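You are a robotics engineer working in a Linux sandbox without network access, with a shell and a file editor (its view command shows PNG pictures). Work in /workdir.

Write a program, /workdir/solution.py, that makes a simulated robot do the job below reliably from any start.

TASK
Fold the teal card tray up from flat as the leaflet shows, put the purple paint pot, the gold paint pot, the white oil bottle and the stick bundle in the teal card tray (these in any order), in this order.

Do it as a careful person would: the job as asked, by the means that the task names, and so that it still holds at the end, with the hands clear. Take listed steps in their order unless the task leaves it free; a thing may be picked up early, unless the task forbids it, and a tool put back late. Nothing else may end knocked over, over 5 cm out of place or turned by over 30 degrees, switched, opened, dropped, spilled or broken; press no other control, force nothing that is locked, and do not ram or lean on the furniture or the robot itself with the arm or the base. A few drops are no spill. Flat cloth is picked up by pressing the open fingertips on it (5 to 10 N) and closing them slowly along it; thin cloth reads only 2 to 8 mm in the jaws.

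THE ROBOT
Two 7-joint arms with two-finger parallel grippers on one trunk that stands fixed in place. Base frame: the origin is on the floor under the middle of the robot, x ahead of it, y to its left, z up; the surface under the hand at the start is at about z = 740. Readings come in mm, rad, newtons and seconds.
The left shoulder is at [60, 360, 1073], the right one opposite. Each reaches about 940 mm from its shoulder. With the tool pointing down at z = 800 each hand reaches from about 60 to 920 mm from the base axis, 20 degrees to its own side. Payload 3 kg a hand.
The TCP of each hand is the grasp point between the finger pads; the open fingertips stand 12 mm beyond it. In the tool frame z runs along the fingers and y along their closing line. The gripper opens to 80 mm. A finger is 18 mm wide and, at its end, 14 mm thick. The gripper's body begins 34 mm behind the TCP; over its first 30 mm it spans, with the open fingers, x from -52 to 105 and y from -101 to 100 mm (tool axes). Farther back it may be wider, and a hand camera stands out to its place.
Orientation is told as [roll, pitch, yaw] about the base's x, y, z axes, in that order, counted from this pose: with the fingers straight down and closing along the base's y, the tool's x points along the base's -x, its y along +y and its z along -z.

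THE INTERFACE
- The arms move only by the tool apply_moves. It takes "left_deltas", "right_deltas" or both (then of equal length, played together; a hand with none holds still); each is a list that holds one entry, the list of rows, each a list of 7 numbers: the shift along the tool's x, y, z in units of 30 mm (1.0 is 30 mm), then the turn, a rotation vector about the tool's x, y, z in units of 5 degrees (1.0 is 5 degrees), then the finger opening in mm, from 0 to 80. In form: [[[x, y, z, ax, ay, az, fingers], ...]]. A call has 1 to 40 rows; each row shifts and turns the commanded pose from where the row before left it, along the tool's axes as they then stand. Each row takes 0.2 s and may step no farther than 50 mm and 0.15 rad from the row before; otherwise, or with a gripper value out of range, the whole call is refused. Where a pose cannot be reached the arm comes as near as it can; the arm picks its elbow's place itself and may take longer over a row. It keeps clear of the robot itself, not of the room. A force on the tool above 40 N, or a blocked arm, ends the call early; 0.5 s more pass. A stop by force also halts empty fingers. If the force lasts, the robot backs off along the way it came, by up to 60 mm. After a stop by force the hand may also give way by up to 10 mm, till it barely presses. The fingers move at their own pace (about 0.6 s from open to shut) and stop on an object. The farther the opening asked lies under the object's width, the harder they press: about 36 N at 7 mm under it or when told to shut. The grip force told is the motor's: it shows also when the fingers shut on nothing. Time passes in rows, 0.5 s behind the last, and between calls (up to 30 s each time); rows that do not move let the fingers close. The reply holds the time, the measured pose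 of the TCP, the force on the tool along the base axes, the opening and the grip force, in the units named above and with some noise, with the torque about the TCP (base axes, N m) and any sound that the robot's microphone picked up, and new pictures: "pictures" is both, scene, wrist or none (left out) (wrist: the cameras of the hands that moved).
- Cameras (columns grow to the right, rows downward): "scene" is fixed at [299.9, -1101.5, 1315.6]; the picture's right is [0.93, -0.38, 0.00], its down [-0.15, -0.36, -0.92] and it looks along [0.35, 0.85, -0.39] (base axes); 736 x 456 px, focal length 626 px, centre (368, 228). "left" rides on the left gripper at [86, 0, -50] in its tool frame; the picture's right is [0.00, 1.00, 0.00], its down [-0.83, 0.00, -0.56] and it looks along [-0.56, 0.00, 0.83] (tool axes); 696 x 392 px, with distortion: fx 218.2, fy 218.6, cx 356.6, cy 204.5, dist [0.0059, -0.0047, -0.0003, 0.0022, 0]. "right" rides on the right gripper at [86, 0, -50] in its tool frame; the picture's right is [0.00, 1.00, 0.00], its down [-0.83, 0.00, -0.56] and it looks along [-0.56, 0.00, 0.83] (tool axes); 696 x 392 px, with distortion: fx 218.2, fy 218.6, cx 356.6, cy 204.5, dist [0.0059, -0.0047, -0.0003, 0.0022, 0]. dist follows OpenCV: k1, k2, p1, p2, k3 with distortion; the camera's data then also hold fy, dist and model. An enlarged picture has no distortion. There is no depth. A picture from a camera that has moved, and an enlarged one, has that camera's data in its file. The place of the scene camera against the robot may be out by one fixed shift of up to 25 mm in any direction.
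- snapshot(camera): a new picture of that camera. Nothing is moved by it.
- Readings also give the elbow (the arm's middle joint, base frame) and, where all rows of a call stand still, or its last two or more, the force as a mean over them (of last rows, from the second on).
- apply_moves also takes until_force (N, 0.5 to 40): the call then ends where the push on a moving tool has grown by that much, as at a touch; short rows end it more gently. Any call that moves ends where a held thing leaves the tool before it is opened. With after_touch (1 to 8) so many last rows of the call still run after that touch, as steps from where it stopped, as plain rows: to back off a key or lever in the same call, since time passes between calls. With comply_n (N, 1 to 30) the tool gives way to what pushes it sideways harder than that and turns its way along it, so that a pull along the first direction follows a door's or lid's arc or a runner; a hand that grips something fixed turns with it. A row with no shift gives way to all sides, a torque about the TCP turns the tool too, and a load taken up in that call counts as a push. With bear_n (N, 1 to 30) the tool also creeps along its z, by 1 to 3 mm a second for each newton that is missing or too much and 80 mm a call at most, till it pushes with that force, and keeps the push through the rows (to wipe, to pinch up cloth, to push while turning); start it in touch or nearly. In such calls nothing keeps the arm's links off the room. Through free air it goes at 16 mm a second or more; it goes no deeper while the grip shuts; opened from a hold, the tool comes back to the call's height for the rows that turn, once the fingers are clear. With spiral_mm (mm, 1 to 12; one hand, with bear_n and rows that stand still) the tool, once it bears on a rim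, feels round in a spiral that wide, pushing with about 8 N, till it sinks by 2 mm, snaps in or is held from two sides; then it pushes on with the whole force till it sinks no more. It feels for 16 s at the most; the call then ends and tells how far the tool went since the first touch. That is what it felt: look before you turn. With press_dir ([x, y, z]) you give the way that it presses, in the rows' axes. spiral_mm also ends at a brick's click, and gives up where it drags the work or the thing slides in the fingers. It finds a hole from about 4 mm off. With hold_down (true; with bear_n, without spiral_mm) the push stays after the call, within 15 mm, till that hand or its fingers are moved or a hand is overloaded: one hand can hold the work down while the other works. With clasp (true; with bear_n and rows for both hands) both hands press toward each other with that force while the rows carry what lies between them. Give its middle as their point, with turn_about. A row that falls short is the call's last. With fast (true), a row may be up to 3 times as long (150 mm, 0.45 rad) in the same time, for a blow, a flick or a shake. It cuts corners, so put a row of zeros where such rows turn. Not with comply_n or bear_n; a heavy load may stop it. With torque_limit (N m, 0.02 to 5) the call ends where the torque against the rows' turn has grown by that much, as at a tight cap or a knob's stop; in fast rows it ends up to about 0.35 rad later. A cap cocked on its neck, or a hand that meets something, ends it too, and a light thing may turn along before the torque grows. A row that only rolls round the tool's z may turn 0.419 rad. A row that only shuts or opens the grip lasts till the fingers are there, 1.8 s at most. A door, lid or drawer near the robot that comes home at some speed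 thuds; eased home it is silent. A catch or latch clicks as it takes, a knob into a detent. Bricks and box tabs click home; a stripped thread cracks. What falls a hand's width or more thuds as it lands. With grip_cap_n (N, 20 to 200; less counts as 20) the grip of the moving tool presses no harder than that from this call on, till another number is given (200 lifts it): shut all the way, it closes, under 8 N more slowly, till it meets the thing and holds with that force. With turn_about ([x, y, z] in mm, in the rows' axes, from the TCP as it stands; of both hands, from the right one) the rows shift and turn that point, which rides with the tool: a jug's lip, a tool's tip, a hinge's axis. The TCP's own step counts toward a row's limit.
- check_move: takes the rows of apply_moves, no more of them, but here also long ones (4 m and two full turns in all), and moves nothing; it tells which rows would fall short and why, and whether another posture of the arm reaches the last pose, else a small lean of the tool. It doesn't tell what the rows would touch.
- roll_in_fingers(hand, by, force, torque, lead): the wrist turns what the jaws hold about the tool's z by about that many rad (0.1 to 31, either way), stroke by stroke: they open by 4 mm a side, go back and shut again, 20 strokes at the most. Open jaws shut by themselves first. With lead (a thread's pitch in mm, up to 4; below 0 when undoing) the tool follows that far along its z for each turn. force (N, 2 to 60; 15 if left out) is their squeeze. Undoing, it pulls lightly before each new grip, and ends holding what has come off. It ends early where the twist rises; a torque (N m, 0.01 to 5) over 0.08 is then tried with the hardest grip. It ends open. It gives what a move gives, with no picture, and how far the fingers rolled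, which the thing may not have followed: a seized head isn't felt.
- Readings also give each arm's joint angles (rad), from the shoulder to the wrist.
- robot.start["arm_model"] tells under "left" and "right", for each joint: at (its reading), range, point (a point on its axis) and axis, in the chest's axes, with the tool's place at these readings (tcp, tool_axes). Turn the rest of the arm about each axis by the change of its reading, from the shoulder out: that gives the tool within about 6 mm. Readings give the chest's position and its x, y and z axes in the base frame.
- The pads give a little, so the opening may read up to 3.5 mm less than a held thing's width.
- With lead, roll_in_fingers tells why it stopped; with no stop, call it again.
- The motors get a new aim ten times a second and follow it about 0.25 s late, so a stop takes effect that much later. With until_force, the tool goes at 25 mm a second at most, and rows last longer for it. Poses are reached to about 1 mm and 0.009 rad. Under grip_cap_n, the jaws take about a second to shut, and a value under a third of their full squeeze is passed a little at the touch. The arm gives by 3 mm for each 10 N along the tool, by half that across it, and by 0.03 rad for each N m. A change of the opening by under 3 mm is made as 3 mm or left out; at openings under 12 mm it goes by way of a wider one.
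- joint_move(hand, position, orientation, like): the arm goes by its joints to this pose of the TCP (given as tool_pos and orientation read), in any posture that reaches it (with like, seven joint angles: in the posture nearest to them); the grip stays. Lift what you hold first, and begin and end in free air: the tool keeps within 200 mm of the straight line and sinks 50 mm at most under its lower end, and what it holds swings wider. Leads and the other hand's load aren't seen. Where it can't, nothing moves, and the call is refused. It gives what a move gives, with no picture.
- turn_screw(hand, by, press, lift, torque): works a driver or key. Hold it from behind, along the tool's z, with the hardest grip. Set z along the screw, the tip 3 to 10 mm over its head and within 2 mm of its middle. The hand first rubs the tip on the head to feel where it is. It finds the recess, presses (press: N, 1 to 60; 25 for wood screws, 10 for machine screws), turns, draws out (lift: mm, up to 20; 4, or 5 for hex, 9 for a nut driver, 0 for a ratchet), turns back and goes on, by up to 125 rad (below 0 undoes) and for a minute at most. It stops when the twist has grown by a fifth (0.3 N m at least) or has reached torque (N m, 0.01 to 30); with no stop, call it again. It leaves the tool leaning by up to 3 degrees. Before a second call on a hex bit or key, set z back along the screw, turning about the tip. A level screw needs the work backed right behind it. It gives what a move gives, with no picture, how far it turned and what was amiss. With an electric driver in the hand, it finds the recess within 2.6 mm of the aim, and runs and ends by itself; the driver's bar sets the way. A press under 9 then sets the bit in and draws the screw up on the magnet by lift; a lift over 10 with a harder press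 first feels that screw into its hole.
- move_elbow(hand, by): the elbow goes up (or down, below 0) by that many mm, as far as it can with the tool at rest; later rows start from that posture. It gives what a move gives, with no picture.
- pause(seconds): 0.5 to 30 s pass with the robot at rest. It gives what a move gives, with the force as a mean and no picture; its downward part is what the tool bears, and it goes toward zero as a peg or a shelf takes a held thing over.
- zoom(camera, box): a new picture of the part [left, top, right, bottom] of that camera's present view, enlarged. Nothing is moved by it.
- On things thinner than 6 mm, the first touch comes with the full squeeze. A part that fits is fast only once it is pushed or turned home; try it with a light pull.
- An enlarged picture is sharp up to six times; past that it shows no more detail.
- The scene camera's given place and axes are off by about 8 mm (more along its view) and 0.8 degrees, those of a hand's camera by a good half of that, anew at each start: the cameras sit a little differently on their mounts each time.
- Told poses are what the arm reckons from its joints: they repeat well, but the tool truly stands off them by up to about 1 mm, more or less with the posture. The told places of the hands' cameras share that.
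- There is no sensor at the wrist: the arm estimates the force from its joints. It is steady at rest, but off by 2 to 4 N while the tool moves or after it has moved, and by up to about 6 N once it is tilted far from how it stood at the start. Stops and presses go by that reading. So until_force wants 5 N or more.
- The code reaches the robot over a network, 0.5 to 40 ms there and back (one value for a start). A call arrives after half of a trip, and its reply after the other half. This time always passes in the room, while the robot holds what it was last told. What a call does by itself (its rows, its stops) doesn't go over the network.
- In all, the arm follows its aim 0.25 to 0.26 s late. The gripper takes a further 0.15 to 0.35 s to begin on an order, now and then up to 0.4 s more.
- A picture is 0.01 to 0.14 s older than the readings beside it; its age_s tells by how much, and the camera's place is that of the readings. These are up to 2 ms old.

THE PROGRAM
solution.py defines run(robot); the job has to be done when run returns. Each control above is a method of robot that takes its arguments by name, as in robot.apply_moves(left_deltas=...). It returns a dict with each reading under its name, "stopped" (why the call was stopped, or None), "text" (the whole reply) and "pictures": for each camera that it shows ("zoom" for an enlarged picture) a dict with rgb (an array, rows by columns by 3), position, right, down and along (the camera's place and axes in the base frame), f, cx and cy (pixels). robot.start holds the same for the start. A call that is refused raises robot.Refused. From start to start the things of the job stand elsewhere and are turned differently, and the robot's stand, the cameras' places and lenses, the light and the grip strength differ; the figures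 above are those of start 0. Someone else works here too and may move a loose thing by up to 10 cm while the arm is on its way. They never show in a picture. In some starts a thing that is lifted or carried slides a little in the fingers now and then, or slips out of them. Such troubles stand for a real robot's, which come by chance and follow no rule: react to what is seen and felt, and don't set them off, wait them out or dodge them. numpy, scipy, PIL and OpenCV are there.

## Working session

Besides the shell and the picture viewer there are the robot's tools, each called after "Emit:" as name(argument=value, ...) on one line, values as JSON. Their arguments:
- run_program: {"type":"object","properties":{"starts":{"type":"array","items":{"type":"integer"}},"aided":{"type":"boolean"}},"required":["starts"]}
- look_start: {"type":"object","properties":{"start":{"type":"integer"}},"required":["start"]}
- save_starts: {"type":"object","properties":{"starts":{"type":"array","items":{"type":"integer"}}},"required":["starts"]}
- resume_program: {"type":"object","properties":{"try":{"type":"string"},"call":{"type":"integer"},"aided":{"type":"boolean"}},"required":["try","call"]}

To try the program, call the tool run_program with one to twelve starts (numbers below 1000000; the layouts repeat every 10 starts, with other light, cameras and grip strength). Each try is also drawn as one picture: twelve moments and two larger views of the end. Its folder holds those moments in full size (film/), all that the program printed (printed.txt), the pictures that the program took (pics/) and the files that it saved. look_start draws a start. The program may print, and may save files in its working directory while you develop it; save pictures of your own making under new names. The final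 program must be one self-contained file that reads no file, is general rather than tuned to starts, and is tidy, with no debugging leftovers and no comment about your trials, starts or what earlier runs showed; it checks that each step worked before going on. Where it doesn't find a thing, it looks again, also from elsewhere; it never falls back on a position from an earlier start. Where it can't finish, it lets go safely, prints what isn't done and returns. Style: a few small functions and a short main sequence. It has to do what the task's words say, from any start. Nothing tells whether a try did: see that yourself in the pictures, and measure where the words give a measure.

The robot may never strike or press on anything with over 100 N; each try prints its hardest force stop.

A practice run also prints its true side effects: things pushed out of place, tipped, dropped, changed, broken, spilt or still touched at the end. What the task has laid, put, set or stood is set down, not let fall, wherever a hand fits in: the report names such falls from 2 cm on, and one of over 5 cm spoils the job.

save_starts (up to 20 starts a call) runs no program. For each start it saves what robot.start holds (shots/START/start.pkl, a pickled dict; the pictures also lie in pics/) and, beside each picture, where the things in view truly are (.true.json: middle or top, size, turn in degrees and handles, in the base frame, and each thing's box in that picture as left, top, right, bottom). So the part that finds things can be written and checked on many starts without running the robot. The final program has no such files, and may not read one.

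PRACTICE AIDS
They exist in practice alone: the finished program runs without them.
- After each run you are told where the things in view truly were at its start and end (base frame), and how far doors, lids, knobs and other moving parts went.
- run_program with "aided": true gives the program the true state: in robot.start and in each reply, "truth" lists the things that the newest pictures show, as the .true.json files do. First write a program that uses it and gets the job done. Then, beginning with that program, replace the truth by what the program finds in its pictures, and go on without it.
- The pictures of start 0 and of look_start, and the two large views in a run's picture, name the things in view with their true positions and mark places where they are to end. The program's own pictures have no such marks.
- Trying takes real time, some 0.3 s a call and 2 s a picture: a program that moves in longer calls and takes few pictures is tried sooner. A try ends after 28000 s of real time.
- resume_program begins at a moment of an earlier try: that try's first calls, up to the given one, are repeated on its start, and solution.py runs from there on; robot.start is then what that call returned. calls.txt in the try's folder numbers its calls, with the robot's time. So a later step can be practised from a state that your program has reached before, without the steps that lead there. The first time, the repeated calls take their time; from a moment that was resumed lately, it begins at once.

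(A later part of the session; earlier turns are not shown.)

Emit:
run_program(starts=[2087,223], aided=true)

```text
start 2087: the program ran to its end; ended at 860 s after 436 calls; force stops 0; side effects: none; picture: runs/055_start2087/film.png
truly, at the start (base frame, mm): teal card tray middle [718.0, -61.0, 741.0], turned -93.0 degrees; purple paint pot middle [702.0, 305.0, 771.0], turned -99.0 degrees; teal card tray inside top [722.0, -61.0, 743.0], turned -93.0 degrees; gold paint pot middle [811.0, 288.0, 771.0], turned -99.0 degrees; white oil bottle middle [686.0, -358.0, 781.0], turned -81.0 degrees; stick bundle middle [819.0, -336.0, 759.0], turned 9.0 degrees; teal card tray left front ear middle [638.0, 65.0, 741.0], turned to 0.0 degrees (shut 90.0, open 0.0); teal card tray left inner wall middle [728.0, 123.0, 741.0], turned to 0.0 degrees (shut 90.0, open 0.0); teal card tray left wall top middle [726.0, 93.0, 741.0], turned to 0.0 degrees (shut 90.0, open 0.0); teal card tray left outer wall middle [724.0, 64.0, 741.0], turned to 0.0 degrees (shut 90.0, open 0.0); pot board middle [752.0, 297.0, 744.0], turned -99.0 degrees; teal card tray front wall middle [629.0, -56.0, 741.0], turned to 0.0 degrees (shut 90.0, open 0.0); teal card tray right front ear middle [624.0, -178.0, 741.0], turned to 0.0 degrees (shut 90.0, open 0.0); teal card tray right inner wall middle [707.0, -245.0, 741.0], turned to 0.0 degrees (shut 90.0, open 0.0); teal card tray right wall top middle [709.0, -216.0, 741.0], turned to 0.0 degrees (shut 90.0, open 0.0); teal card tray right outer wall middle [711.0, -186.0, 741.0], turned to 0.0 degrees (shut 90.0, open 0.0)
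truly, at the end (base frame, mm): teal card tray middle [645.0, -22.0, 741.0], turned 90.0 degrees; purple paint pot middle [612.0, -59.0, 765.0], turned -100.0 degrees; teal card tray inside top [641.0, -22.0, 743.0], turned 90.0 degrees; gold paint pot middle [613.0, 15.0, 765.0], turned -99.0 degrees; white oil bottle middle [683.0, -22.0, 775.0], turned -81.0 degrees; stick bundle middle [653.0, -23.0, 753.0], turned 90.0 degrees; pot board middle [752.0, 297.0, 744.0], turned -99.0 degrees; sundries board middle [770.0, -344.0, 744.0], turned -81.0 degrees; teal card tray left wall top middle [644.0, -117.0, 794.0], turned to 93.0 degrees (shut 90.0, open 0.0); teal card tray right wall top middle [645.0, 74.0, 794.0], turned to 90.7 degrees (shut 90.0, open 0.0); teal card tray right front ear middle [679.0, 73.0, 767.0], turned to 89.5 degrees (shut 90.0, open 0.0); teal card tray left outer wall middle [644.0, -120.0, 768.0], turned to 89.5 degrees (shut 90.0, open 0.0); teal card tray right outer wall middle [645.0, 77.0, 768.0], turned to 89.5 degrees (shut 90.0, open 0.0); teal card tray left inner wall middle [644.0, -113.0, 768.0], turned to 86.3 degrees (shut 90.0, open 0.0); teal card tray right inner wall middle [645.0, 70.0, 768.0], turned to 88.6 degrees (shut 90.0, open 0.0); teal card tray left front ear middle [679.0, -117.0, 767.0], turned to 89.5 degrees (shut 90.0, open 0.0)
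truly, parts that move: teal card tray left front ear turns from 90 (shut) to 0 (open) degrees: 0 at the start, -10.9 to 156.3 on the way, 89.5 at the end; teal card tray left inner wall turns from 90 (shut) to 0 (open) degrees: 0 at the start, 0 to 110.4 on the way, 86.3 at the end; teal card tray left wall top turns from 90 (shut) to 0 (open) degrees: 0 at the start, 0 to 99.4 on the way, 93 at the end; teal card tray left outer wall turns from 90 (shut) to 0 (open) degrees: 0 at the start, 0 to 90.5 on the way, 89.5 at the end; teal card tray front wall turns from 90 (shut) to 0 (open) degrees: 0 at the start, 0 to 139.8 on the way, 90.2 at the end; teal card tray right front ear turns from 90 (shut) to 0 (open) degrees: 0 at the start, -10.9 to 155.3 on the way, 89.5 at the end; teal card tray right inner wall turns from 90 (shut) to 0 (open) degrees: 0 at the start, 0 to 110.9 on the way, 88.6 at the end; teal card tray right wall top turns from 90 (shut) to 0 (open) degrees: 0 at the start, 0 to 90.7 on the way, 90.7 at the end

start 223: the program ran to its end; ended at 877 s after 511 calls; force stops 0; side effects: none; picture: runs/055_start223/film.png
truly, at the start (base frame, mm): teal card tray middle [766.0, 4.0, 741.0], turned -89.0 degrees; purple paint pot middle [684.0, 316.0, 771.0], turned -106.0 degrees; teal card tray inside top [770.0, 4.0, 743.0], turned -89.0 degrees; gold paint pot middle [790.0, 285.0, 771.0], turned -106.0 degrees; white oil bottle middle [666.0, -372.0, 781.0], turned -82.0 degrees; stick bundle middle [800.0, -353.0, 759.0], turned 8.0 degrees; pot board middle [732.0, 302.0, 744.0], turned -106.0 degrees; teal card tray left front ear middle [676.0, 124.0, 741.0], turned to 0.0 degrees (shut 90.0, open 0.0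); teal card tray left inner wall middle [762.0, 188.0, 741.0], turned to 0.0 degrees (shut 90.0, open 0.0); teal card tray left wall top middle [762.0, 159.0, 741.0], turned to 0.0 degrees (shut 90.0, open 0.0); teal card tray left outer wall middle [763.0, 129.0, 741.0], turned to 0.0 degrees (shut 90.0, open 0.0); teal card tray right front ear middle [682.0, -120.0, 741.0], turned to 0.0 degrees (shut 90.0, open 0.0); teal card tray left back ear middle [850.0, 128.0, 741.0], turned to 0.0 degrees (shut 90.0, open 0.0); teal card tray front wall middle [678.0, 2.0, 741.0], turned to 0.0 degrees (shut 90.0, open 0.0); sundries board middle [750.0, -360.0, 744.0], turned -82.0 degrees
truly, at the end (base frame, mm): teal card tray middle [643.0, -33.0, 741.0], turned 91.0 degrees; purple paint pot middle [613.0, -71.0, 765.0], turned -105.0 degrees; teal card tray inside top [639.0, -34.0, 743.0], turned 91.0 degrees; gold paint pot middle [612.0, 2.0, 765.0], turned -105.0 degrees; white oil bottle middle [682.0, -32.0, 775.0], turned -81.0 degrees; stick bundle middle [651.0, -33.0, 753.0], turned 91.0 degrees; pot board middle [732.0, 302.0, 744.0], turned -106.0 degrees; sundries board middle [750.0, -360.0, 744.0], turned -82.0 degrees; teal card tray left wall top middle [644.0, -129.0, 794.0], turned to 91.0 degrees (shut 90.0, open 0.0); teal card tray left outer wall middle [644.0, -132.0, 768.0], turned to 89.5 degrees (shut 90.0, open 0.0); teal card tray right wall top middle [642.0, 62.0, 794.0], turned to 91.0 degrees (shut 90.0, open 0.0); teal card tray right front ear middle [677.0, 62.0, 767.0], turned to 89.5 degrees (shut 90.0, open 0.0); teal card tray right outer wall middle [642.0, 65.0, 768.0], turned to 89.5 degrees (shut 90.0, open 0.0); teal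 card tray right inner wall middle [642.0, 58.0, 768.0], turned to 88.2 degrees (shut 90.0, open 0.0); teal card tray back wall middle [582.0, -34.0, 768.0], turned to 90.6 degrees (shut 90.0, open 0.0); teal card tray front wall middle [705.0, -33.0, 768.0], turned to 90.1 degrees (shut 90.0, open 0.0)
truly, parts that move: teal card tray left front ear turns from 90 (shut) to 0 (open) degrees: 0 at the start, -8.4 to 156.3 on the way, 89.5 at the end; teal card tray left inner wall turns from 90 (shut) to 0 (open) degrees: 0 at the start, 0 to 109.3 on the way, 88.2 at the end; teal card tray left wall top turns from 90 (shut) to 0 (open) degrees: 0 at the start, 0 to 99.3 on the way, 91 at the end; teal card tray left outer wall turns from 90 (shut) to 0 (open) degrees: 0 at the start, 0 to 90.6 on the way, 89.5 at the end; teal card tray right front ear turns from 90 (shut) to 0 (open) degrees: 0 at the start, -8.4 to 154.5 on the way, 89.5 at the end; teal card tray left back ear turns from 90 (shut) to 0 (open) degrees: 0 at the start, -8.2 to 156.4 on the way, 89.5 at the end; teal card tray front wall turns from 90 (shut) to 0 (open) degrees: 0 at the start, 0 to 138.6 on the way, 90.1 at the end; teal card tray right inner wall turns from 90 (shut) to 0 (open) degrees: 0 at the start, 0 to 109.2 on the way, 88.2 at the end
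```

```bash
cd /workdir/dev; ./mk2; cmp ../solution.py solution_054.py && echo clean; ./sm 055 | cut -c1-150; grep -v '^$' ../runs/055_start223/printed.txt | sed 's/array//g' | grep 'seen' | cut -c1-200
```

```text
clean
== 055_start2087
   t469  heard: click, click
   t576  heard: click, click
== 055_start223
   t478  heard: click, click
   t586  heard: click, click
   seen [('stic', ([ 800. , -351.2,  747.9]), 0.86), ('purp', ([683.2, 315.6, 749. ]), 0.89), ('gold', ([789.8, 285.3, 749. ]), 0.88), ('whit', ([ 666.4, -371.9,  749. ]), 0.76)]
   seen [('stic', ([ 5.8, -1.5,  9. ]), 0.9), ('purp', ([683.2, 315.7, 749. ]), 0.89), ('gold', ([789.4, 285.4, 749. ]), 0.88), ('whit', ([ 666.4, -372.5,  748.6]), 0.76)]
   seen [('stic', ([ 5.3, -2.1,  9. ]), 0.9), ('purp', ([-31.5, -38.9,   4.5]), 0.85), ('gold', ([790. , 285.7, 749. ]), 0.88), ('whit', ([ 666.4, -372.2,  749. ]), 0.75)]
   seen [('stic', ([ 5.7, -1.9,  8.1]), 0.9), ('purp', ([-31.2, -38.6,   3.9]), 0.85), ('gold', ([-31.1,  35.4,   4. ]), 0.81), ('whit', ([ 666.4, -372.5,  748.8]), 0.76)]
   seen [('stic', ([ 5.6, -1.8,  9. ]), 0.9), ('purp', ([-31.4, -38.5,   5.3]), 0.85), ('gold', ([-31.5,  35.1,   5.5]), 0.82), ('whit', ([37.9,  0.1,  5.4]), 0.78)]
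```

Emit:
run_program(starts=[700130,711241,722352,733463,744574,755685,766796,777807,788918,799029], aided=false)

```text
start 700130: the program ran to its end; ended at 900 s after 468 calls; force stops 0; side effects: none; picture: runs/056_start700130/film.png
truly, at the start (base frame, mm): teal card tray middle [717.0, -1.0, 741.0], turned -115.0 degrees; purple paint pot middle [685.0, 381.0, 771.0], turned -115.0 degrees; teal card tray inside top [720.0, -2.0, 743.0], turned -115.0 degrees; gold paint pot middle [785.0, 334.0, 771.0], turned -115.0 degrees; white oil bottle middle [812.0, -407.0, 781.0], turned 78.0 degrees; stick bundle middle [680.0, -378.0, 759.0], turned 168.0 degrees; teal card tray right inner wall middle [639.0, -168.0, 741.0], turned to 0.0 degrees (shut 90.0, open 0.0); teal card tray right front ear middle [586.0, -75.0, 741.0], turned to 0.0 degrees (shut 90.0, open 0.0); teal card tray right wall top middle [651.0, -141.0, 741.0], turned to 0.0 degrees (shut 90.0, open 0.0); teal card tray right outer wall middle [664.0, -114.0, 741.0], turned to 0.0 degrees (shut 90.0, open 0.0); teal card tray right back ear middle [744.0, -148.0, 741.0], turned to 0.0 degrees (shut 90.0, open 0.0); teal card tray front wall middle [637.0, 37.0, 741.0], turned to 0.0 degrees (shut 90.0, open 0.0); sundries board middle [729.0, -388.0, 744.0], turned 78.0 degrees; teal card tray left front ear middle [690.0, 147.0, 741.0], turned to 0.0 degrees (shut 90.0, open 0.0); teal card tray back wall middle [797.0, -38.0, 741.0], turned to 0.0 degrees (shut 90.0, open 0.0); pot board middle [730.0, 359.0, 744.0], turned -115.0 degrees
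truly, at the end (base frame, mm): teal card tray middle [645.0, -7.0, 741.0], turned 90.0 degrees; purple paint pot middle [614.0, -45.0, 765.0], turned -117.0 degrees; teal card tray inside top [641.0, -7.0, 743.0], turned 90.0 degrees; gold paint pot middle [616.0, 29.0, 765.0], turned -117.0 degrees; white oil bottle middle [686.0, -8.0, 775.0], turned 77.0 degrees; stick bundle middle [654.0, -9.0, 753.0], turned -91.0 degrees; pot board middle [730.0, 360.0, 744.0], turned -115.0 degrees; sundries board middle [729.0, -388.0, 744.0], turned 78.0 degrees; teal card tray right wall top middle [646.0, 88.0, 795.0], turned to 88.8 degrees (shut 90.0, open 0.0); teal card tray right front ear middle [680.0, 87.0, 767.0], turned to 89.5 degrees (shut 90.0, open 0.0); teal card tray right outer wall middle [646.0, 91.0, 768.0], turned to 89.5 degrees (shut 90.0, open 0.0); teal card tray right inner wall middle [646.0, 84.0, 769.0], turned to 90.5 degrees (shut 90.0, open 0.0); teal card tray left wall top middle [645.0, -103.0, 795.0], turned to 89.9 degrees (shut 90.0, open 0.0); teal card tray left outer wall middle [644.0, -106.0, 768.0], turned to 89.5 degrees (shut 90.0, open 0.0); teal card tray left inner wall middle [645.0, -99.0, 768.0], turned to 89.3 degrees (shut 90.0, open 0.0); teal card tray left front ear middle [679.0, -103.0, 767.0], turned to 89.5 degrees (shut 90.0, open 0.0)
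truly, parts that move: teal card tray right inner wall turns from 90 (shut) to 0 (open) degrees: 0 at the start, 0 to 109.4 on the way, 90.5 at the end; teal card tray right front ear turns from 90 (shut) to 0 (open) degrees: 0 at the start, -7.7 to 156.3 on the way, 89.5 at the end; teal card tray right wall top turns from 90 (shut) to 0 (open) degrees: 0 at the start, 0 to 98.7 on the way, 88.8 at the end; teal card tray right outer wall turns from 90 (shut) to 0 (open) degrees: 0 at the start, 0 to 90.8 on the way, 89.5 at the end; teal card tray right back ear turns from 90 (shut) to 0 (open) degrees: 0 at the start, -9 to 157 on the way, 89.5 at the end; teal card tray front wall turns from 90 (shut) to 0 (open) degrees: 0 at the start, 0 to 138.3 on the way, 90.1 at the end; teal card tray left front ear turns from 90 (shut) to 0 (open) degrees: 0 at the start, -7.7 to 156.1 on the way, 89.5 at the end; teal card tray back wall turns from 90 (shut) to 0 (open) degrees: 0 at the start, 0 to 138.9 on the way, 89.9 at the end
gold paint pot: it is not in the fingers

start 711241: the program ran to its end; ended at 862 s after 436 calls; force stops 0; side effects: none; picture: runs/056_start711241/film.png
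truly, at the start (base frame, mm): teal card tray middle [745.0, -54.0, 741.0], turned 94.0 degrees; purple paint pot middle [783.0, 328.0, 771.0], turned 89.0 degrees; teal card tray inside top [741.0, -54.0, 743.0], turned 94.0 degrees; gold paint pot middle [673.0, 331.0, 771.0], turned 89.0 degrees; white oil bottle middle [670.0, -356.0, 781.0], turned -87.0 degrees; stick bundle middle [805.0, -348.0, 759.0], turned 3.0 degrees; teal card tray right back ear middle [649.0, 61.0, 741.0], turned to 0.0 degrees (shut 90.0, open 0.0); teal card tray right inner wall middle [730.0, 130.0, 741.0], turned to 0.0 degrees (shut 90.0, open 0.0); teal card tray left back ear middle [668.0, -182.0, 741.0], turned to 0.0 degrees (shut 90.0, open 0.0); pot board middle [733.0, 329.0, 744.0], turned 89.0 degrees; teal card tray right wall top middle [733.0, 100.0, 741.0], turned to 0.0 degrees (shut 90.0, open 0.0); teal card tray left inner wall middle [759.0, -238.0, 741.0], turned to 0.0 degrees (shut 90.0, open 0.0); teal card tray right outer wall middle [735.0, 71.0, 741.0], turned to 0.0 degrees (shut 90.0, open 0.0); teal card tray left wall top middle [757.0, -208.0, 741.0], turned to 0.0 degrees (shut 90.0, open 0.0); teal card tray left outer wall middle [755.0, -179.0, 741.0], turned to 0.0 degrees (shut 90.0, open 0.0); sundries board middle [755.0, -351.0, 744.0], turned -87.0 degrees
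truly, at the end (base frame, mm): teal card tray middle [643.0, -5.0, 741.0], turned -90.0 degrees; purple paint pot middle [613.0, -40.0, 765.0], turned 88.0 degrees; teal card tray inside top [647.0, -5.0, 743.0], turned -90.0 degrees; gold paint pot middle [612.0, 32.0, 765.0], turned 88.0 degrees; white oil bottle middle [682.0, -5.0, 775.0], turned -86.0 degrees; stick bundle middle [651.0, -5.0, 753.0], turned 90.0 degrees; pot board middle [733.0, 329.0, 744.0], turned 89.0 degrees; sundries board middle [755.0, -351.0, 744.0], turned -87.0 degrees; teal card tray left wall top middle [643.0, 90.0, 795.0], turned to 89.1 degrees (shut 90.0, open 0.0); teal card tray left back ear middle [678.0, 90.0, 767.0], turned to 89.5 degrees (shut 90.0, open 0.0); teal card tray left outer wall middle [643.0, 93.0, 768.0], turned to 89.5 degrees (shut 90.0, open 0.0); teal card tray left inner wall middle [643.0, 86.0, 769.0], turned to 90.2 degrees (shut 90.0, open 0.0); teal card tray right wall top middle [643.0, -101.0, 794.0], turned to 91.8 degrees (shut 90.0, open 0.0); teal card tray right outer wall middle [643.0, -104.0, 768.0], turned to 89.5 degrees (shut 90.0, open 0.0); teal card tray right inner wall middle [643.0, -97.0, 768.0], turned to 87.4 degrees (shut 90.0, open 0.0); teal card tray right back ear middle [677.0, -101.0, 767.0], turned to 89.5 degrees (shut 90.0, open 0.0)
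truly, parts that move: teal card tray right back ear turns from 90 (shut) to 0 (open) degrees: 0 at the start, -7.7 to 157.1 on the way, 89.5 at the end; teal card tray right inner wall turns from 90 (shut) to 0 (open) degrees: 0 at the start, 0 to 110.8 on the way, 87.4 at the end; teal card tray left back ear turns from 90 (shut) to 0 (open) degrees: 0 at the start, -7.7 to 154.4 on the way, 89.5 at the end; teal card tray right wall top turns from 90 (shut) to 0 (open) degrees: 0 at the start, 0 to 99.5 on the way, 91.8 at the end; teal card tray left inner wall turns from 90 (shut) to 0 (open) degrees: 0 at the start, 0 to 110.8 on the way, 90.2 at the end; teal card tray right outer wall turns from 90 (shut) to 0 (open) degrees: 0 at the start, 0 to 90.6 on the way, 89.5 at the end; teal card tray left wall top turns from 90 (shut) to 0 (open) degrees: 0 at the start, 0 to 98.8 on the way, 89.1 at the end; teal card tray left outer wall turns from 90 (shut) to 0 (open) degrees: 0 at the start, 0 to 90.7 on the way, 89.5 at the end

start 722352: the program ran to its end; ended at 907 s after 470 calls; force stops 0; side effects: none; picture: runs/056_start722352/film.png
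truly, at the start (base frame, mm): teal card tray middle [696.0, -51.0, 741.0], turned 51.0 degrees; purple paint pot middle [812.0, 334.0, 771.0], turned 102.0 degrees; teal card tray inside top [692.0, -49.0, 743.0], turned 51.0 degrees; gold paint pot middle [704.0, 311.0, 771.0], turned 102.0 degrees; white oil bottle middle [647.0, -398.0, 781.0], turned -84.0 degrees; stick bundle middle [781.0, -384.0, 759.0], turned 6.0 degrees; teal card tray left inner wall middle [581.0, -195.0, 741.0], turned to 0.0 degrees (shut 90.0, open 0.0); teal card tray left wall top middle [599.0, -173.0, 741.0], turned to 0.0 degrees (shut 90.0, open 0.0); teal card tray left back ear middle [552.0, -93.0, 741.0], turned to 0.0 degrees (shut 90.0, open 0.0); teal card tray left outer wall middle [618.0, -149.0, 741.0], turned to 0.0 degrees (shut 90.0, open 0.0); teal card tray left front ear middle [687.0, -201.0, 741.0], turned to 0.0 degrees (shut 90.0, open 0.0); teal card tray back wall middle [627.0, 4.0, 741.0], turned to 0.0 degrees (shut 90.0, open 0.0); pot board middle [763.0, 324.0, 744.0], turned 102.0 degrees; teal card tray front wall middle [765.0, -106.0, 741.0], turned to 0.0 degrees (shut 90.0, open 0.0); teal card tray right back ear middle [704.0, 98.0, 741.0], turned to 0.0 degrees (shut 90.0, open 0.0); sundries board middle [732.0, -389.0, 744.0], turned -84.0 degrees
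truly, at the end (base frame, mm): teal card tray middle [644.0, -42.0, 741.0], turned -90.0 degrees; purple paint pot middle [611.0, -78.0, 765.0], turned 94.0 degrees; teal card tray inside top [648.0, -42.0, 743.0], turned -90.0 degrees; gold paint pot middle [612.0, -5.0, 765.0], turned 101.0 degrees; white oil bottle middle [683.0, -43.0, 775.0], turned -84.0 degrees; stick bundle middle [651.0, -41.0, 753.0], turned 90.0 degrees; pot board middle [763.0, 324.0, 744.0], turned 102.0 degrees; sundries board middle [732.0, -389.0, 744.0], turned -84.0 degrees; teal card tray right wall top middle [643.0, -137.0, 795.0], turned to 89.9 degrees (shut 90.0, open 0.0); teal card tray right outer wall middle [643.0, -141.0, 768.0], turned to 89.5 degrees (shut 90.0, open 0.0); teal card tray left wall top middle [644.0, 53.0, 795.0], turned to 89.6 degrees (shut 90.0, open 0.0); teal card tray left back ear middle [678.0, 53.0, 767.0], turned to 89.5 degrees (shut 90.0, open 0.0); teal card tray left outer wall middle [644.0, 56.0, 768.0], turned to 89.5 degrees (shut 90.0, open 0.0); teal card tray left inner wall middle [644.0, 49.0, 769.0], turned to 89.6 degrees (shut 90.0, open 0.0); teal card tray front wall middle [582.0, -42.0, 768.0], turned to 90.3 degrees (shut 90.0, open 0.0); teal card tray back wall middle [705.0, -42.0, 768.0], turned to 90.1 degrees (shut 90.0, open 0.0)
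truly, parts that move: teal card tray left inner wall turns from 90 (shut) to 0 (open) degrees: 0 at the start, 0 to 109.4 on the way, 89.6 at the end; teal card tray left wall top turns from 90 (shut) to 0 (open) degrees: 0 at the start, 0 to 99.2 on the way, 89.6 at the end; teal card tray left back ear turns from 90 (shut) to 0 (open) degrees: 0 at the start, -7.5 to 155.3 on the way, 89.5 at the end; teal card tray left outer wall turns from 90 (shut) to 0 (open) degrees: 0 at the start, 0 to 90.7 on the way, 89.5 at the end; teal card tray left front ear turns from 90 (shut) to 0 (open) degrees: 0 at the start, -8.3 to 154.5 on the way, 89.5 at the end; teal card tray back wall turns from 90 (shut) to 0 (open) degrees: 0 at the start, 0 to 138.2 on the way, 90.1 at the end; teal card tray front wall turns from 90 (shut) to 0 (open) degrees: 0 at the start, 0 to 138.5 on the way, 90.3 at the end; teal card tray right back ear turns from 90 (shut) to 0 (open) degrees: 0 at the start, -7.5 to 155 on the way, 89.5 at the end
purple paint pot: the left hand stopped: stopped in row 7 (left hand): the held thing left the tool; the commanded pose is now the measured one

start 733463: the program ran to its end; ended at 853 s after 436 calls; force stops 0; side effects: none; picture: runs/056_start733463/film.png
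truly, at the start (base frame, mm): teal card tray middle [766.0, 4.0, 741.0], turned -89.0 degrees; purple paint pot middle [684.0, 316.0, 771.0], turned -106.0 degrees; teal card tray inside top [770.0, 4.0, 743.0], turned -89.0 degrees; gold paint pot middle [790.0, 285.0, 771.0], turned -106.0 degrees; white oil bottle middle [666.0, -372.0, 781.0], turned -82.0 degrees; stick bundle middle [800.0, -353.0, 759.0], turned 8.0 degrees; teal card tray right front ear middle [682.0, -120.0, 741.0], turned to 0.0 degrees (shut 90.0, open 0.0); teal card tray right inner wall middle [771.0, -180.0, 741.0], turned to 0.0 degrees (shut 90.0, open 0.0); sundries board middle [750.0, -360.0, 744.0], turned -82.0 degrees; teal card tray right wall top middle [770.0, -151.0, 741.0], turned to 0.0 degrees (shut 90.0, open 0.0); teal card tray right outer wall middle [769.0, -121.0, 741.0], turned to 0.0 degrees (shut 90.0, open 0.0); pot board middle [732.0, 302.0, 744.0], turned -106.0 degrees; teal card tray front wall middle [678.0, 2.0, 741.0], turned to 0.0 degrees (shut 90.0, open 0.0); teal card tray right back ear middle [856.0, -116.0, 741.0], turned to 0.0 degrees (shut 90.0, open 0.0); teal card tray left front ear middle [676.0, 124.0, 741.0], turned to 0.0 degrees (shut 90.0, open 0.0); teal card tray left inner wall middle [762.0, 188.0, 741.0], turned to 0.0 degrees (shut 90.0, open 0.0)
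truly, at the end (base frame, mm): teal card tray middle [644.0, -30.0, 741.0], turned 90.0 degrees; purple paint pot middle [615.0, -68.0, 765.0], turned -105.0 degrees; teal card tray inside top [640.0, -30.0, 743.0], turned 90.0 degrees; gold paint pot middle [613.0, 6.0, 765.0], turned -105.0 degrees; white oil bottle middle [683.0, -30.0, 775.0], turned -81.0 degrees; stick bundle middle [653.0, -32.0, 753.0], turned 91.0 degrees; pot board middle [732.0, 302.0, 744.0], turned -106.0 degrees; sundries board middle [750.0, -360.0, 744.0], turned -82.0 degrees; teal card tray left wall top middle [645.0, -126.0, 794.0], turned to 92.1 degrees (shut 90.0, open 0.0); teal card tray left outer wall middle [645.0, -129.0, 768.0], turned to 89.5 degrees (shut 90.0, open 0.0); teal card tray right wall top middle [643.0, 65.0, 794.0], turned to 91.5 degrees (shut 90.0, open 0.0); teal card tray right front ear middle [678.0, 65.0, 767.0], turned to 89.5 degrees (shut 90.0, open 0.0); teal card tray right outer wall middle [643.0, 68.0, 768.0], turned to 89.5 degrees (shut 90.0, open 0.0); teal card tray right inner wall middle [643.0, 61.0, 768.0], turned to 87.7 degrees (shut 90.0, open 0.0); teal card tray back wall middle [583.0, -31.0, 768.0], turned to 90.6 degrees (shut 90.0, open 0.0); teal card tray front wall middle [705.0, -30.0, 768.0], turned to 90.1 degrees (shut 90.0, open 0.0)
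truly, parts that move: teal card tray right front ear turns from 90 (shut) to 0 (open) degrees: 0 at the start, -8.6 to 155.6 on the way, 89.5 at the end; teal card tray right inner wall turns from 90 (shut) to 0 (open) degrees: 0 at the start, 0 to 110 on the way, 87.7 at the end; teal card tray right wall top turns from 90 (shut) to 0 (open) degrees: 0 at the start, 0 to 99.2 on the way, 91.5 at the end; teal card tray right outer wall turns from 90 (shut) to 0 (open) degrees: 0 at the start, 0 to 90.8 on the way, 89.5 at the end; teal card tray front wall turns from 90 (shut) to 0 (open) degrees: 0 at the start, 0 to 138.7 on the way, 90.1 at the end; teal card tray right back ear turns from 90 (shut) to 0 (open) degrees: 0 at the start, -7.8 to 157.4 on the way, 89.5 at the end; teal card tray left front ear turns from 90 (shut) to 0 (open) degrees: 0 at the start, -8.6 to 155.1 on the way, 89.5 at the end; teal card tray left inner wall turns from 90 (shut) to 0 (open) degrees: 0 at the start, 0 to 110.3 on the way, 87.1 at the end

start 744574: the program ran to its end; ended at 861 s after 438 calls; force stops 0; side effects: none; picture: runs/056_start744574/film.png
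truly, at the start (base frame, mm): teal card tray middle [730.0, -63.0, 741.0], turned 87.0 degrees; purple paint pot middle [830.0, 375.0, 771.0], turned 131.0 degrees; teal card tray inside top [726.0, -63.0, 743.0], turned 87.0 degrees; gold paint pot middle [746.0, 303.0, 771.0], turned 131.0 degrees; white oil bottle middle [676.0, -387.0, 781.0], turned -91.0 degrees; stick bundle middle [811.0, -390.0, 759.0], turned -1.0 degrees; pot board middle [792.0, 343.0, 744.0], turned 131.0 degrees; teal card tray left back ear middle [637.0, -181.0, 741.0], turned to 0.0 degrees (shut 90.0, open 0.0); teal card tray right inner wall middle [739.0, 121.0, 741.0], turned to 0.0 degrees (shut 90.0, open 0.0); teal card tray right back ear middle [649.0, 63.0, 741.0], turned to 0.0 degrees (shut 90.0, open 0.0); teal card tray right wall top middle [737.0, 91.0, 741.0], turned to 0.0 degrees (shut 90.0, open 0.0); teal card tray left wall top middle [722.0, -218.0, 741.0], turned to 0.0 degrees (shut 90.0, open 0.0); teal card tray left inner wall middle [721.0, -247.0, 741.0], turned to 0.0 degrees (shut 90.0, open 0.0); teal card tray right outer wall middle [736.0, 62.0, 741.0], turned to 0.0 degrees (shut 90.0, open 0.0); teal card tray left outer wall middle [724.0, -188.0, 741.0], turned to 0.0 degrees (shut 90.0, open 0.0); teal card tray back wall middle [642.0, -59.0, 741.0], turned to 0.0 degrees (shut 90.0, open 0.0)
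truly, at the end (base frame, mm): teal card tray middle [643.0, -56.0, 741.0], turned -90.0 degrees; purple paint pot middle [612.0, -94.0, 765.0], turned 131.0 degrees; teal card tray inside top [647.0, -56.0, 743.0], turned -90.0 degrees; gold paint pot middle [612.0, -19.0, 765.0], turned 131.0 degrees; white oil bottle middle [682.0, -56.0, 775.0], turned -91.0 degrees; stick bundle middle [650.0, -55.0, 753.0], turned 90.0 degrees; pot board middle [792.0, 343.0, 744.0], turned 131.0 degrees; teal card tray right wall top middle [643.0, -151.0, 794.0], turned to 94.5 degrees (shut 90.0, open 0.0); sundries board middle [761.0, -389.0, 744.0], turned -91.0 degrees; teal card tray right outer wall middle [643.0, -155.0, 768.0], turned to 89.5 degrees (shut 90.0, open 0.0); teal card tray left wall top middle [643.0, 39.0, 795.0], turned to 88.5 degrees (shut 90.0, open 0.0); teal card tray left back ear middle [677.0, 39.0, 767.0], turned to 89.5 degrees (shut 90.0, open 0.0); teal card tray left outer wall middle [643.0, 43.0, 768.0], turned to 89.5 degrees (shut 90.0, open 0.0); teal card tray left inner wall middle [643.0, 35.0, 769.0], turned to 90.7 degrees (shut 90.0, open 0.0); teal card tray front wall middle [581.0, -56.0, 768.0], turned to 90.0 degrees (shut 90.0, open 0.0); teal card tray back wall middle [704.0, -56.0, 768.0], turned to 90.0 degrees (shut 90.0, open 0.0)
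truly, parts that move: teal card tray left back ear turns from 90 (shut) to 0 (open) degrees: 0 at the start, -9.1 to 156 on the way, 89.5 at the end; teal card tray right inner wall turns from 90 (shut) to 0 (open) degrees: 0 at the start, 0 to 109.2 on the way, 84.7 at the end; teal card tray right back ear turns from 90 (shut) to 0 (open) degrees: 0 at the start, -9.1 to 156.8 on the way, 89.5 at the end; teal card tray right wall top turns from 90 (shut) to 0 (open) degrees: 0 at the start, 0 to 99.3 on the way, 94.5 at the end; teal card tray left wall top turns from 90 (shut) to 0 (open) degrees: 0 at the start, 0 to 98.4 on the way, 88.5 at the end; teal card tray left inner wall turns from 90 (shut) to 0 (open) degrees: 0 at the start, 0 to 109.2 on the way, 90.7 at the end; teal card tray right outer wall turns from 90 (shut) to 0 (open) degrees: 0 at the start, 0 to 90.6 on the way, 89.5 at the end; teal card tray left outer wall turns from 90 (shut) to 0 (open) degrees: 0 at the start, 0 to 90.7 on the way, 89.5 at the end

start 755685: the program ran to its end; ended at 856 s after 436 calls; force stops 0; side effects: none; picture: runs/056_start755685/film.png
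truly, at the start (base frame, mm): teal card tray middle [726.0, 32.0, 741.0], turned -106.0 degrees; purple paint pot middle [819.0, 296.0, 771.0], turned 75.0 degrees; teal card tray inside top [730.0, 31.0, 743.0], turned -106.0 degrees; gold paint pot middle [713.0, 325.0, 771.0], turned 75.0 degrees; white oil bottle middle [705.0, -398.0, 781.0], turned -76.0 degrees; stick bundle middle [836.0, -364.0, 759.0], turned 14.0 degrees; teal card tray left front ear middle [675.0, 173.0, 741.0], turned to 0.0 degrees (shut 90.0, open 0.0); teal card tray right inner wall middle [677.0, -145.0, 741.0], turned to 0.0 degrees (shut 90.0, open 0.0); pot board middle [771.0, 309.0, 744.0], turned 75.0 degrees; sundries board middle [787.0, -377.0, 744.0], turned -76.0 degrees; teal card tray right wall top middle [685.0, -117.0, 741.0], turned to 0.0 degrees (shut 90.0, open 0.0); teal card tray left inner wall middle [775.0, 210.0, 741.0], turned to 0.0 degrees (shut 90.0, open 0.0); teal card tray left wall top middle [767.0, 182.0, 741.0], turned to 0.0 degrees (shut 90.0, open 0.0); teal card tray front wall middle [641.0, 56.0, 741.0], turned to 0.0 degrees (shut 90.0, open 0.0); teal card tray left outer wall middle [759.0, 153.0, 741.0], turned to 0.0 degrees (shut 90.0, open 0.0); teal card tray right outer wall middle [693.0, -88.0, 741.0], turned to 0.0 degrees (shut 90.0, open 0.0)
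truly, at the end (base frame, mm): teal card tray middle [645.0, -31.0, 741.0], turned 90.0 degrees; purple paint pot middle [615.0, -69.0, 765.0], turned 76.0 degrees; teal card tray inside top [641.0, -31.0, 743.0], turned 90.0 degrees; gold paint pot middle [613.0, 6.0, 765.0], turned 75.0 degrees; white oil bottle middle [683.0, -32.0, 775.0], turned -75.0 degrees; stick bundle middle [652.0, -33.0, 753.0], turned 91.0 degrees; pot board middle [771.0, 309.0, 744.0], turned 75.0 degrees; teal card tray left wall top middle [645.0, -127.0, 794.0], turned to 92.7 degrees (shut 90.0, open 0.0); sundries board middle [787.0, -376.0, 744.0], turned -76.0 degrees; teal card tray left outer wall middle [645.0, -130.0, 768.0], turned to 89.5 degrees (shut 90.0, open 0.0); teal card tray left inner wall middle [645.0, -123.0, 768.0], turned to 86.5 degrees (shut 90.0, open 0.0); teal card tray right wall top middle [644.0, 64.0, 794.0], turned to 90.8 degrees (shut 90.0, open 0.0); teal card tray left front ear middle [680.0, -126.0, 767.0], turned to 89.5 degrees (shut 90.0, open 0.0); teal card tray right front ear middle [678.0, 64.0, 767.0], turned to 89.5 degrees (shut 90.0, open 0.0); teal card tray right outer wall middle [644.0, 67.0, 768.0], turned to 89.5 degrees (shut 90.0, open 0.0); teal card tray right inner wall middle [644.0, 60.0, 768.0], turned to 88.4 degrees (shut 90.0, open 0.0)
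truly, parts that move: teal card tray left front ear turns from 90 (shut) to 0 (open) degrees: 0 at the start, -9.7 to 155.7 on the way, 89.5 at the end; teal card tray right inner wall turns from 90 (shut) to 0 (open) degrees: 0 at the start, 0 to 110.6 on the way, 88.4 at the end; teal card tray right wall top turns from 90 (shut) to 0 (open) degrees: 0 at the start, 0 to 98.8 on the way, 90.8 at the end; teal card tray left inner wall turns from 90 (shut) to 0 (open) degrees: 0 at the start, 0 to 110.7 on the way, 86.5 at the end; teal card tray left wall top turns from 90 (shut) to 0 (open) degrees: 0 at the start, 0 to 99.5 on the way, 92.7 at the end; teal card tray front wall turns from 90 (shut) to 0 (open) degrees: 0 at the start, 0 to 139.2 on the way, 90 at the end; teal card tray left outer wall turns from 90 (shut) to 0 (open) degrees: 0 at the start, 0 to 90.6 on the way, 89.5 at the end; teal card tray right outer wall turns from 90 (shut) to 0 (open) degrees: 0 at the start, 0 to 90.7 on the way, 89.5 at the end

start 766796: the program ran to its end; ended at 852 s after 436 calls; force stops 0; side effects: none; picture: runs/056_start766796/film.png
truly, at the start (base frame, mm): teal card tray middle [733.0, 10.0, 741.0], turned 76.0 degrees; purple paint pot middle [703.0, 328.0, 771.0], turned -102.0 degrees; teal card tray inside top [730.0, 11.0, 743.0], turned 76.0 degrees; gold paint pot middle [811.0, 306.0, 771.0], turned -102.0 degrees; white oil bottle middle [682.0, -324.0, 781.0], turned -91.0 degrees; stick bundle middle [817.0, -327.0, 759.0], turned -1.0 degrees; teal card tray right back ear middle [679.0, 150.0, 741.0], turned to 0.0 degrees (shut 90.0, open 0.0); teal card tray left inner wall middle [689.0, -169.0, 741.0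], turned to 0.0 degrees (shut 90.0, open 0.0); teal card tray left wall top middle [696.0, -140.0, 741.0], turned to 0.0 degrees (shut 90.0, open 0.0); teal card tray back wall middle [648.0, 31.0, 741.0], turned to 0.0 degrees (shut 90.0, open 0.0); teal card tray left back ear middle [620.0, -87.0, 741.0], turned to 0.0 degrees (shut 90.0, open 0.0); teal card tray left outer wall middle [703.0, -111.0, 741.0], turned to 0.0 degrees (shut 90.0, open 0.0); sundries board middle [767.0, -326.0, 744.0], turned -91.0 degrees; teal card tray left front ear middle [788.0, -130.0, 741.0], turned to 0.0 degrees (shut 90.0, open 0.0); pot board middle [752.0, 318.0, 744.0], turned -102.0 degrees; teal card tray right outer wall middle [764.0, 131.0, 741.0], turned to 0.0 degrees (shut 90.0, open 0.0)
truly, at the end (base frame, mm): teal card tray middle [645.0, -2.0, 741.0], turned -90.0 degrees; purple paint pot middle [612.0, -38.0, 765.0], turned -102.0 degrees; teal card tray inside top [649.0, -2.0, 743.0], turned -90.0 degrees; gold paint pot middle [614.0, 36.0, 765.0], turned -102.0 degrees; white oil bottle middle [684.0, -3.0, 775.0], turned -92.0 degrees; stick bundle middle [653.0, -2.0, 753.0], turned 89.0 degrees; pot board middle [752.0, 318.0, 744.0], turned -102.0 degrees; sundries board middle [767.0, -326.0, 744.0], turned -91.0 degrees; teal card tray left wall top middle [646.0, 94.0, 794.0], turned to 90.7 degrees (shut 90.0, open 0.0); teal card tray left back ear middle [680.0, 93.0, 767.0], turned to 89.5 degrees (shut 90.0, open 0.0); teal card tray left outer wall middle [646.0, 97.0, 768.0], turned to 89.5 degrees (shut 90.0, open 0.0); teal card tray left inner wall middle [646.0, 90.0, 768.0], turned to 88.5 degrees (shut 90.0, open 0.0); teal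 card tray right wall top middle [644.0, -97.0, 794.0], turned to 91.9 degrees (shut 90.0, open 0.0); teal card tray right outer wall middle [644.0, -100.0, 768.0], turned to 89.5 degrees (shut 90.0, open 0.0); teal card tray right inner wall middle [644.0, -93.0, 768.0], turned to 87.3 degrees (shut 90.0, open 0.0); teal card tray right back ear middle [679.0, -97.0, 767.0], turned to 89.5 degrees (shut 90.0, open 0.0)
truly, parts that move: teal card tray right back ear turns from 90 (shut) to 0 (open) degrees: 0 at the start, -7.1 to 156.5 on the way, 89.5 at the end; teal card tray left inner wall turns from 90 (shut) to 0 (open) degrees: 0 at the start, 0 to 110.2 on the way, 88.5 at the end; teal card tray left wall top turns from 90 (shut) to 0 (open) degrees: 0 at the start, 0 to 98.6 on the way, 90.7 at the end; teal card tray back wall turns from 90 (shut) to 0 (open) degrees: 0 at the start, 0 to 138 on the way, 90.1 at the end; teal card tray left back ear turns from 90 (shut) to 0 (open) degrees: 0 at the start, -7.1 to 155.2 on the way, 89.5 at the end; teal card tray left outer wall turns from 90 (shut) to 0 (open) degrees: 0 at the start, 0 to 90.7 on the way, 89.5 at the end; teal card tray left front ear turns from 90 (shut) to 0 (open) degrees: 0 at the start, -9.6 to 155.1 on the way, 89.5 at the end; teal card tray right outer wall turns from 90 (shut) to 0 (open) degrees: 0 at the start, 0 to 90.5 on the way, 89.5 at the end

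start 777807: the program ran to its end; ended at 857 s after 436 calls; force stops 0; side effects: none; picture: runs/056_start777807/film.png
truly, at the start (base frame, mm): teal card tray middle [718.0, -61.0, 741.0], turned -93.0 degrees; purple paint pot middle [702.0, 305.0, 771.0], turned -99.0 degrees; teal card tray inside top [722.0, -61.0, 743.0], turned -93.0 degrees; gold paint pot middle [811.0, 288.0, 771.0], turned -99.0 degrees; white oil bottle middle [686.0, -358.0, 781.0], turned -81.0 degrees; stick bundle middle [819.0, -336.0, 759.0], turned 9.0 degrees; teal card tray right inner wall middle [707.0, -245.0, 741.0], turned to 0.0 degrees (shut 90.0, open 0.0); teal card tray left front ear middle [638.0, 65.0, 741.0], turned to 0.0 degrees (shut 90.0, open 0.0); teal card tray right wall top middle [709.0, -216.0, 741.0], turned to 0.0 degrees (shut 90.0, open 0.0); sundries board middle [770.0, -344.0, 744.0], turned -81.0 degrees; teal card tray right front ear middle [624.0, -178.0, 741.0], turned to 0.0 degrees (shut 90.0, open 0.0); teal card tray left inner wall middle [728.0, 123.0, 741.0], turned to 0.0 degrees (shut 90.0, open 0.0); teal card tray left wall top middle [726.0, 93.0, 741.0], turned to 0.0 degrees (shut 90.0, open 0.0); teal card tray left outer wall middle [724.0, 64.0, 741.0], turned to 0.0 degrees (shut 90.0, open 0.0); teal card tray right outer wall middle [711.0, -186.0, 741.0], turned to 0.0 degrees (shut 90.0, open 0.0); pot board middle [752.0, 297.0, 744.0], turned -99.0 degrees
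truly, at the end (base frame, mm): teal card tray middle [644.0, -23.0, 741.0], turned 90.0 degrees; purple paint pot middle [611.0, -60.0, 765.0], turned -99.0 degrees; teal card tray inside top [640.0, -23.0, 743.0], turned 90.0 degrees; gold paint pot middle [612.0, 14.0, 765.0], turned -99.0 degrees; white oil bottle middle [684.0, -23.0, 775.0], turned -81.0 degrees; stick bundle middle [652.0, -24.0, 753.0], turned 90.0 degrees; pot board middle [752.0, 297.0, 744.0], turned -99.0 degrees; sundries board middle [770.0, -344.0, 744.0], turned -81.0 degrees; teal card tray left wall top middle [644.0, -118.0, 794.0], turned to 92.6 degrees (shut 90.0, open 0.0); teal card tray right wall top middle [644.0, 73.0, 794.0], turned to 91.6 degrees (shut 90.0, open 0.0); teal card tray right front ear middle [678.0, 72.0, 767.0], turned to 89.5 degrees (shut 90.0, open 0.0); teal card tray left outer wall middle [644.0, -121.0, 768.0], turned to 89.5 degrees (shut 90.0, open 0.0); teal card tray right outer wall middle [644.0, 76.0, 768.0], turned to 89.5 degrees (shut 90.0, open 0.0); teal card tray left inner wall middle [644.0, -114.0, 768.0], turned to 86.6 degrees (shut 90.0, open 0.0); teal card tray left front ear middle [678.0, -118.0, 767.0], turned to 89.5 degrees (shut 90.0, open 0.0); teal card tray right inner wall middle [644.0, 69.0, 768.0], turned to 87.6 degrees (shut 90.0, open 0.0)
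truly, parts that move: teal card tray right inner wall turns from 90 (shut) to 0 (open) degrees: 0 at the start, 0 to 109.3 on the way, 87.6 at the end; teal card tray left front ear turns from 90 (shut) to 0 (open) degrees: 0 at the start, -8.6 to 155.2 on the way, 89.5 at the end; teal card tray right wall top turns from 90 (shut) to 0 (open) degrees: 0 at the start, 0 to 99 on the way, 91.6 at the end; teal card tray right front ear turns from 90 (shut) to 0 (open) degrees: 0 at the start, -8.6 to 156.7 on the way, 89.5 at the end; teal card tray left inner wall turns from 90 (shut) to 0 (open) degrees: 0 at the start, 0 to 110 on the way, 86.6 at the end; teal card tray left wall top turns from 90 (shut) to 0 (open) degrees: 0 at the start, 0 to 99.5 on the way, 92.6 at the end; teal card tray left outer wall turns from 90 (shut) to 0 (open) degrees: 0 at the start, 0 to 90.6 on the way, 89.5 at the end; teal card tray right outer wall turns from 90 (shut) to 0 (open) degrees: 0 at the start, 0 to 90.7 on the way, 89.5 at the end

start 788918: the program ran to its end; ended at 878 s after 437 calls; force stops 0; side effects: none; picture: runs/056_start788918/film.png
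truly, at the start (base frame, mm): teal card tray middle [738.0, -124.0, 741.0], turned -90.0 degrees; purple paint pot middle [834.0, 317.0, 771.0], turned 90.0 degrees; teal card tray inside top [742.0, -124.0, 743.0], turned -90.0 degrees; gold paint pot middle [724.0, 317.0, 771.0], turned 90.0 degrees; white oil bottle middle [666.0, -402.0, 781.0], turned -89.0 degrees; stick bundle middle [801.0, -400.0, 759.0], turned 1.0 degrees; teal bottle lid middle [387.0, -693.0, 778.0], turned to 0.0 degrees (shut 0.0, open 150.0); teal bottle cap middle [388.0, -703.0, 778.0], turned 2.0 degrees; teal paint bottle middle [389.0, -746.0, 778.0], turned 2.0 degrees; violet bottle lid middle [489.0, -705.0, 778.0], turned to 0.0 degrees (shut 0.0, open 150.0); violet bottle cap middle [490.0, -715.0, 778.0], turned 4.0 degrees; violet paint bottle middle [493.0, -758.0, 778.0], turned 4.0 degrees; copper jar cap middle [540.0, -714.0, 787.0], turned 2.0 degrees; copper paint jar middle [542.0, -758.0, 787.0], turned 2.0 degrees; pot board middle [784.0, 317.0, 744.0], turned 90.0 degrees; berry bottle lid middle [593.0, -705.0, 778.0], turned to 0.0 degrees (shut 0.0, open 150.0)
truly, at the end (base frame, mm): teal card tray middle [643.0, -37.0, 741.0], turned 89.0 degrees; purple paint pot middle [611.0, -74.0, 765.0], turned 89.0 degrees; teal card tray inside top [639.0, -37.0, 743.0], turned 89.0 degrees; gold paint pot middle [613.0, -1.0, 765.0], turned 89.0 degrees; white oil bottle middle [683.0, -38.0, 775.0], turned -90.0 degrees; stick bundle middle [651.0, -36.0, 753.0], turned 89.0 degrees; pot board middle [784.0, 317.0, 744.0], turned 90.0 degrees; sundries board middle [751.0, -401.0, 744.0], turned -89.0 degrees; teal card tray left wall top middle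 [642.0, -133.0, 795.0], turned to 89.9 degrees (shut 90.0, open 0.0); teal card tray left outer wall middle [642.0, -136.0, 768.0], turned to 89.5 degrees (shut 90.0, open 0.0); teal card tray right wall top middle [644.0, 58.0, 794.0], turned to 91.0 degrees (shut 90.0, open 0.0); teal card tray right front ear middle [679.0, 57.0, 767.0], turned to 89.5 degrees (shut 90.0, open 0.0); teal card tray right outer wall middle [644.0, 61.0, 768.0], turned to 89.5 degrees (shut 90.0, open 0.0); teal card tray right inner wall middle [644.0, 54.0, 768.0], turned to 88.2 degrees (shut 90.0, open 0.0); teal card tray back wall middle [582.0, -37.0, 768.0], turned to 90.0 degrees (shut 90.0, open 0.0); teal card tray front wall middle [705.0, -38.0, 768.0], turned to 90.0 degrees (shut 90.0, open 0.0)
truly, parts that move: teal bottle lid turns from 0 (shut) to 150 (open) degrees: 0 at the start, 0 to 0 on the way, 0 at the end; violet bottle lid turns from 0 (shut) to 150 (open) degrees: 0 at the start, 0 to 0 on the way, 0 at the end; berry bottle lid turns from 0 (shut) to 150 (open) degrees: 0 at the start, 0 to 0 on the way, 0 at the end; teal card tray left inner wall turns from 90 (shut) to 0 (open) degrees: 0 at the start, 0 to 110.1 on the way, 89.3 at the end; teal card tray left wall top turns from 90 (shut) to 0 (open) degrees: 0 at the start, 0 to 99 on the way, 89.9 at the end; teal card tray right front ear turns from 90 (shut) to 0 (open) degrees: 0 at the start, -7.3 to 158.9 on the way, 89.5 at the end; teal card tray front wall turns from 90 (shut) to 0 (open) degrees: 0 at the start, 0 to 138.1 on the way, 90 at the end; teal card tray right outer wall turns from 90 (shut) to 0 (open) degrees: 0 at the start, 0 to 90.7 on the way, 89.5 at the end

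start 799029: the program ran to its end; ended at 872 s after 436 calls; force stops 0; side effects: none; picture: runs/056_start799029/film.png
truly, at the start (base frame, mm): teal card tray middle [736.0, -86.0, 741.0], turned 102.0 degrees; purple paint pot middle [710.0, 320.0, 771.0], turned -41.0 degrees; teal card tray inside top [732.0, -86.0, 743.0], turned 102.0 degrees; gold paint pot middle [782.0, 403.0, 771.0], turned -41.0 degrees; white oil bottle middle [672.0, -367.0, 781.0], turned -97.0 degrees; stick bundle middle [806.0, -384.0, 759.0], turned -7.0 degrees; teal card tray left back ear middle [676.0, -223.0, 741.0], turned to 0.0 degrees (shut 90.0, open 0.0); teal card tray back wall middle [650.0, -104.0, 741.0], turned to 0.0 degrees (shut 90.0, open 0.0); teal card tray left outer wall middle [761.0, -208.0, 741.0], turned to 0.0 degrees (shut 90.0, open 0.0); teal card tray left wall top middle [768.0, -237.0, 741.0], turned to 0.0 degrees (shut 90.0, open 0.0); teal card tray left inner wall middle [774.0, -266.0, 741.0], turned to 0.0 degrees (shut 90.0, open 0.0); sundries board middle [756.0, -378.0, 744.0], turned -97.0 degrees; teal card tray right inner wall middle [698.0, 95.0, 741.0], turned to 0.0 degrees (shut 90.0, open 0.0); teal card tray right back ear middle [626.0, 16.0, 741.0], turned to 0.0 degrees (shut 90.0, open 0.0); teal card tray right wall top middle [704.0, 66.0, 741.0], turned to 0.0 degrees (shut 90.0, open 0.0); pot board middle [743.0, 358.0, 744.0], turned -41.0 degrees
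truly, at the end (base frame, mm): teal card tray middle [642.0, -42.0, 741.0], turned -90.0 degrees; purple paint pot middle [609.0, -80.0, 765.0], turned -42.0 degrees; teal card tray inside top [646.0, -43.0, 743.0], turned -90.0 degrees; gold paint pot middle [610.0, -6.0, 765.0], turned -42.0 degrees; white oil bottle middle [683.0, -43.0, 775.0], turned -98.0 degrees; stick bundle middle [651.0, -43.0, 753.0], turned 90.0 degrees; pot board middle [743.0, 358.0, 744.0], turned -41.0 degrees; sundries board middle [756.0, -378.0, 744.0], turned -97.0 degrees; teal card tray right wall top middle [641.0, -138.0, 794.0], turned to 92.6 degrees (shut 90.0, open 0.0); teal card tray right outer wall middle [641.0, -141.0, 768.0], turned to 89.5 degrees (shut 90.0, open 0.0); teal card tray left wall top middle [643.0, 53.0, 794.0], turned to 90.9 degrees (shut 90.0, open 0.0); teal card tray left back ear middle [677.0, 52.0, 767.0], turned to 89.5 degrees (shut 90.0, open 0.0); teal card tray left outer wall middle [643.0, 56.0, 768.0], turned to 89.5 degrees (shut 90.0, open 0.0); teal card tray left inner wall middle [643.0, 49.0, 768.0], turned to 88.3 degrees (shut 90.0, open 0.0); teal card tray front wall middle [580.0, -42.0, 768.0], turned to 90.2 degrees (shut 90.0, open 0.0); teal card tray back wall middle [703.0, -43.0, 768.0], turned to 90.1 degrees (shut 90.0, open 0.0)
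truly, parts that move: teal card tray left back ear turns from 90 (shut) to 0 (open) degrees: 0 at the start, -5.2 to 155.3 on the way, 89.5 at the end; teal card tray back wall turns from 90 (shut) to 0 (open) degrees: 0 at the start, 0 to 137 on the way, 90.1 at the end; teal card tray left outer wall turns from 90 (shut) to 0 (open) degrees: 0 at the start, 0 to 90.7 on the way, 89.5 at the end; teal card tray left wall top turns from 90 (shut) to 0 (open) degrees: 0 at the start, 0 to 99.3 on the way, 90.9 at the end; teal card tray left inner wall turns from 90 (shut) to 0 (open) degrees: 0 at the start, 0 to 110.1 on the way, 88.3 at the end; teal card tray right inner wall turns from 90 (shut) to 0 (open) degrees: 0 at the start, 0 to 110 on the way, 86.6 at the end; teal card tray right back ear turns from 90 (shut) to 0 (open) degrees: 0 at the start, -5.2 to 156.4 on the way, 89.5 at the end; teal card tray right wall top turns from 90 (shut) to 0 (open) degrees: 0 at the start, 0 to 99.4 on the way, 92.6 at the end
```

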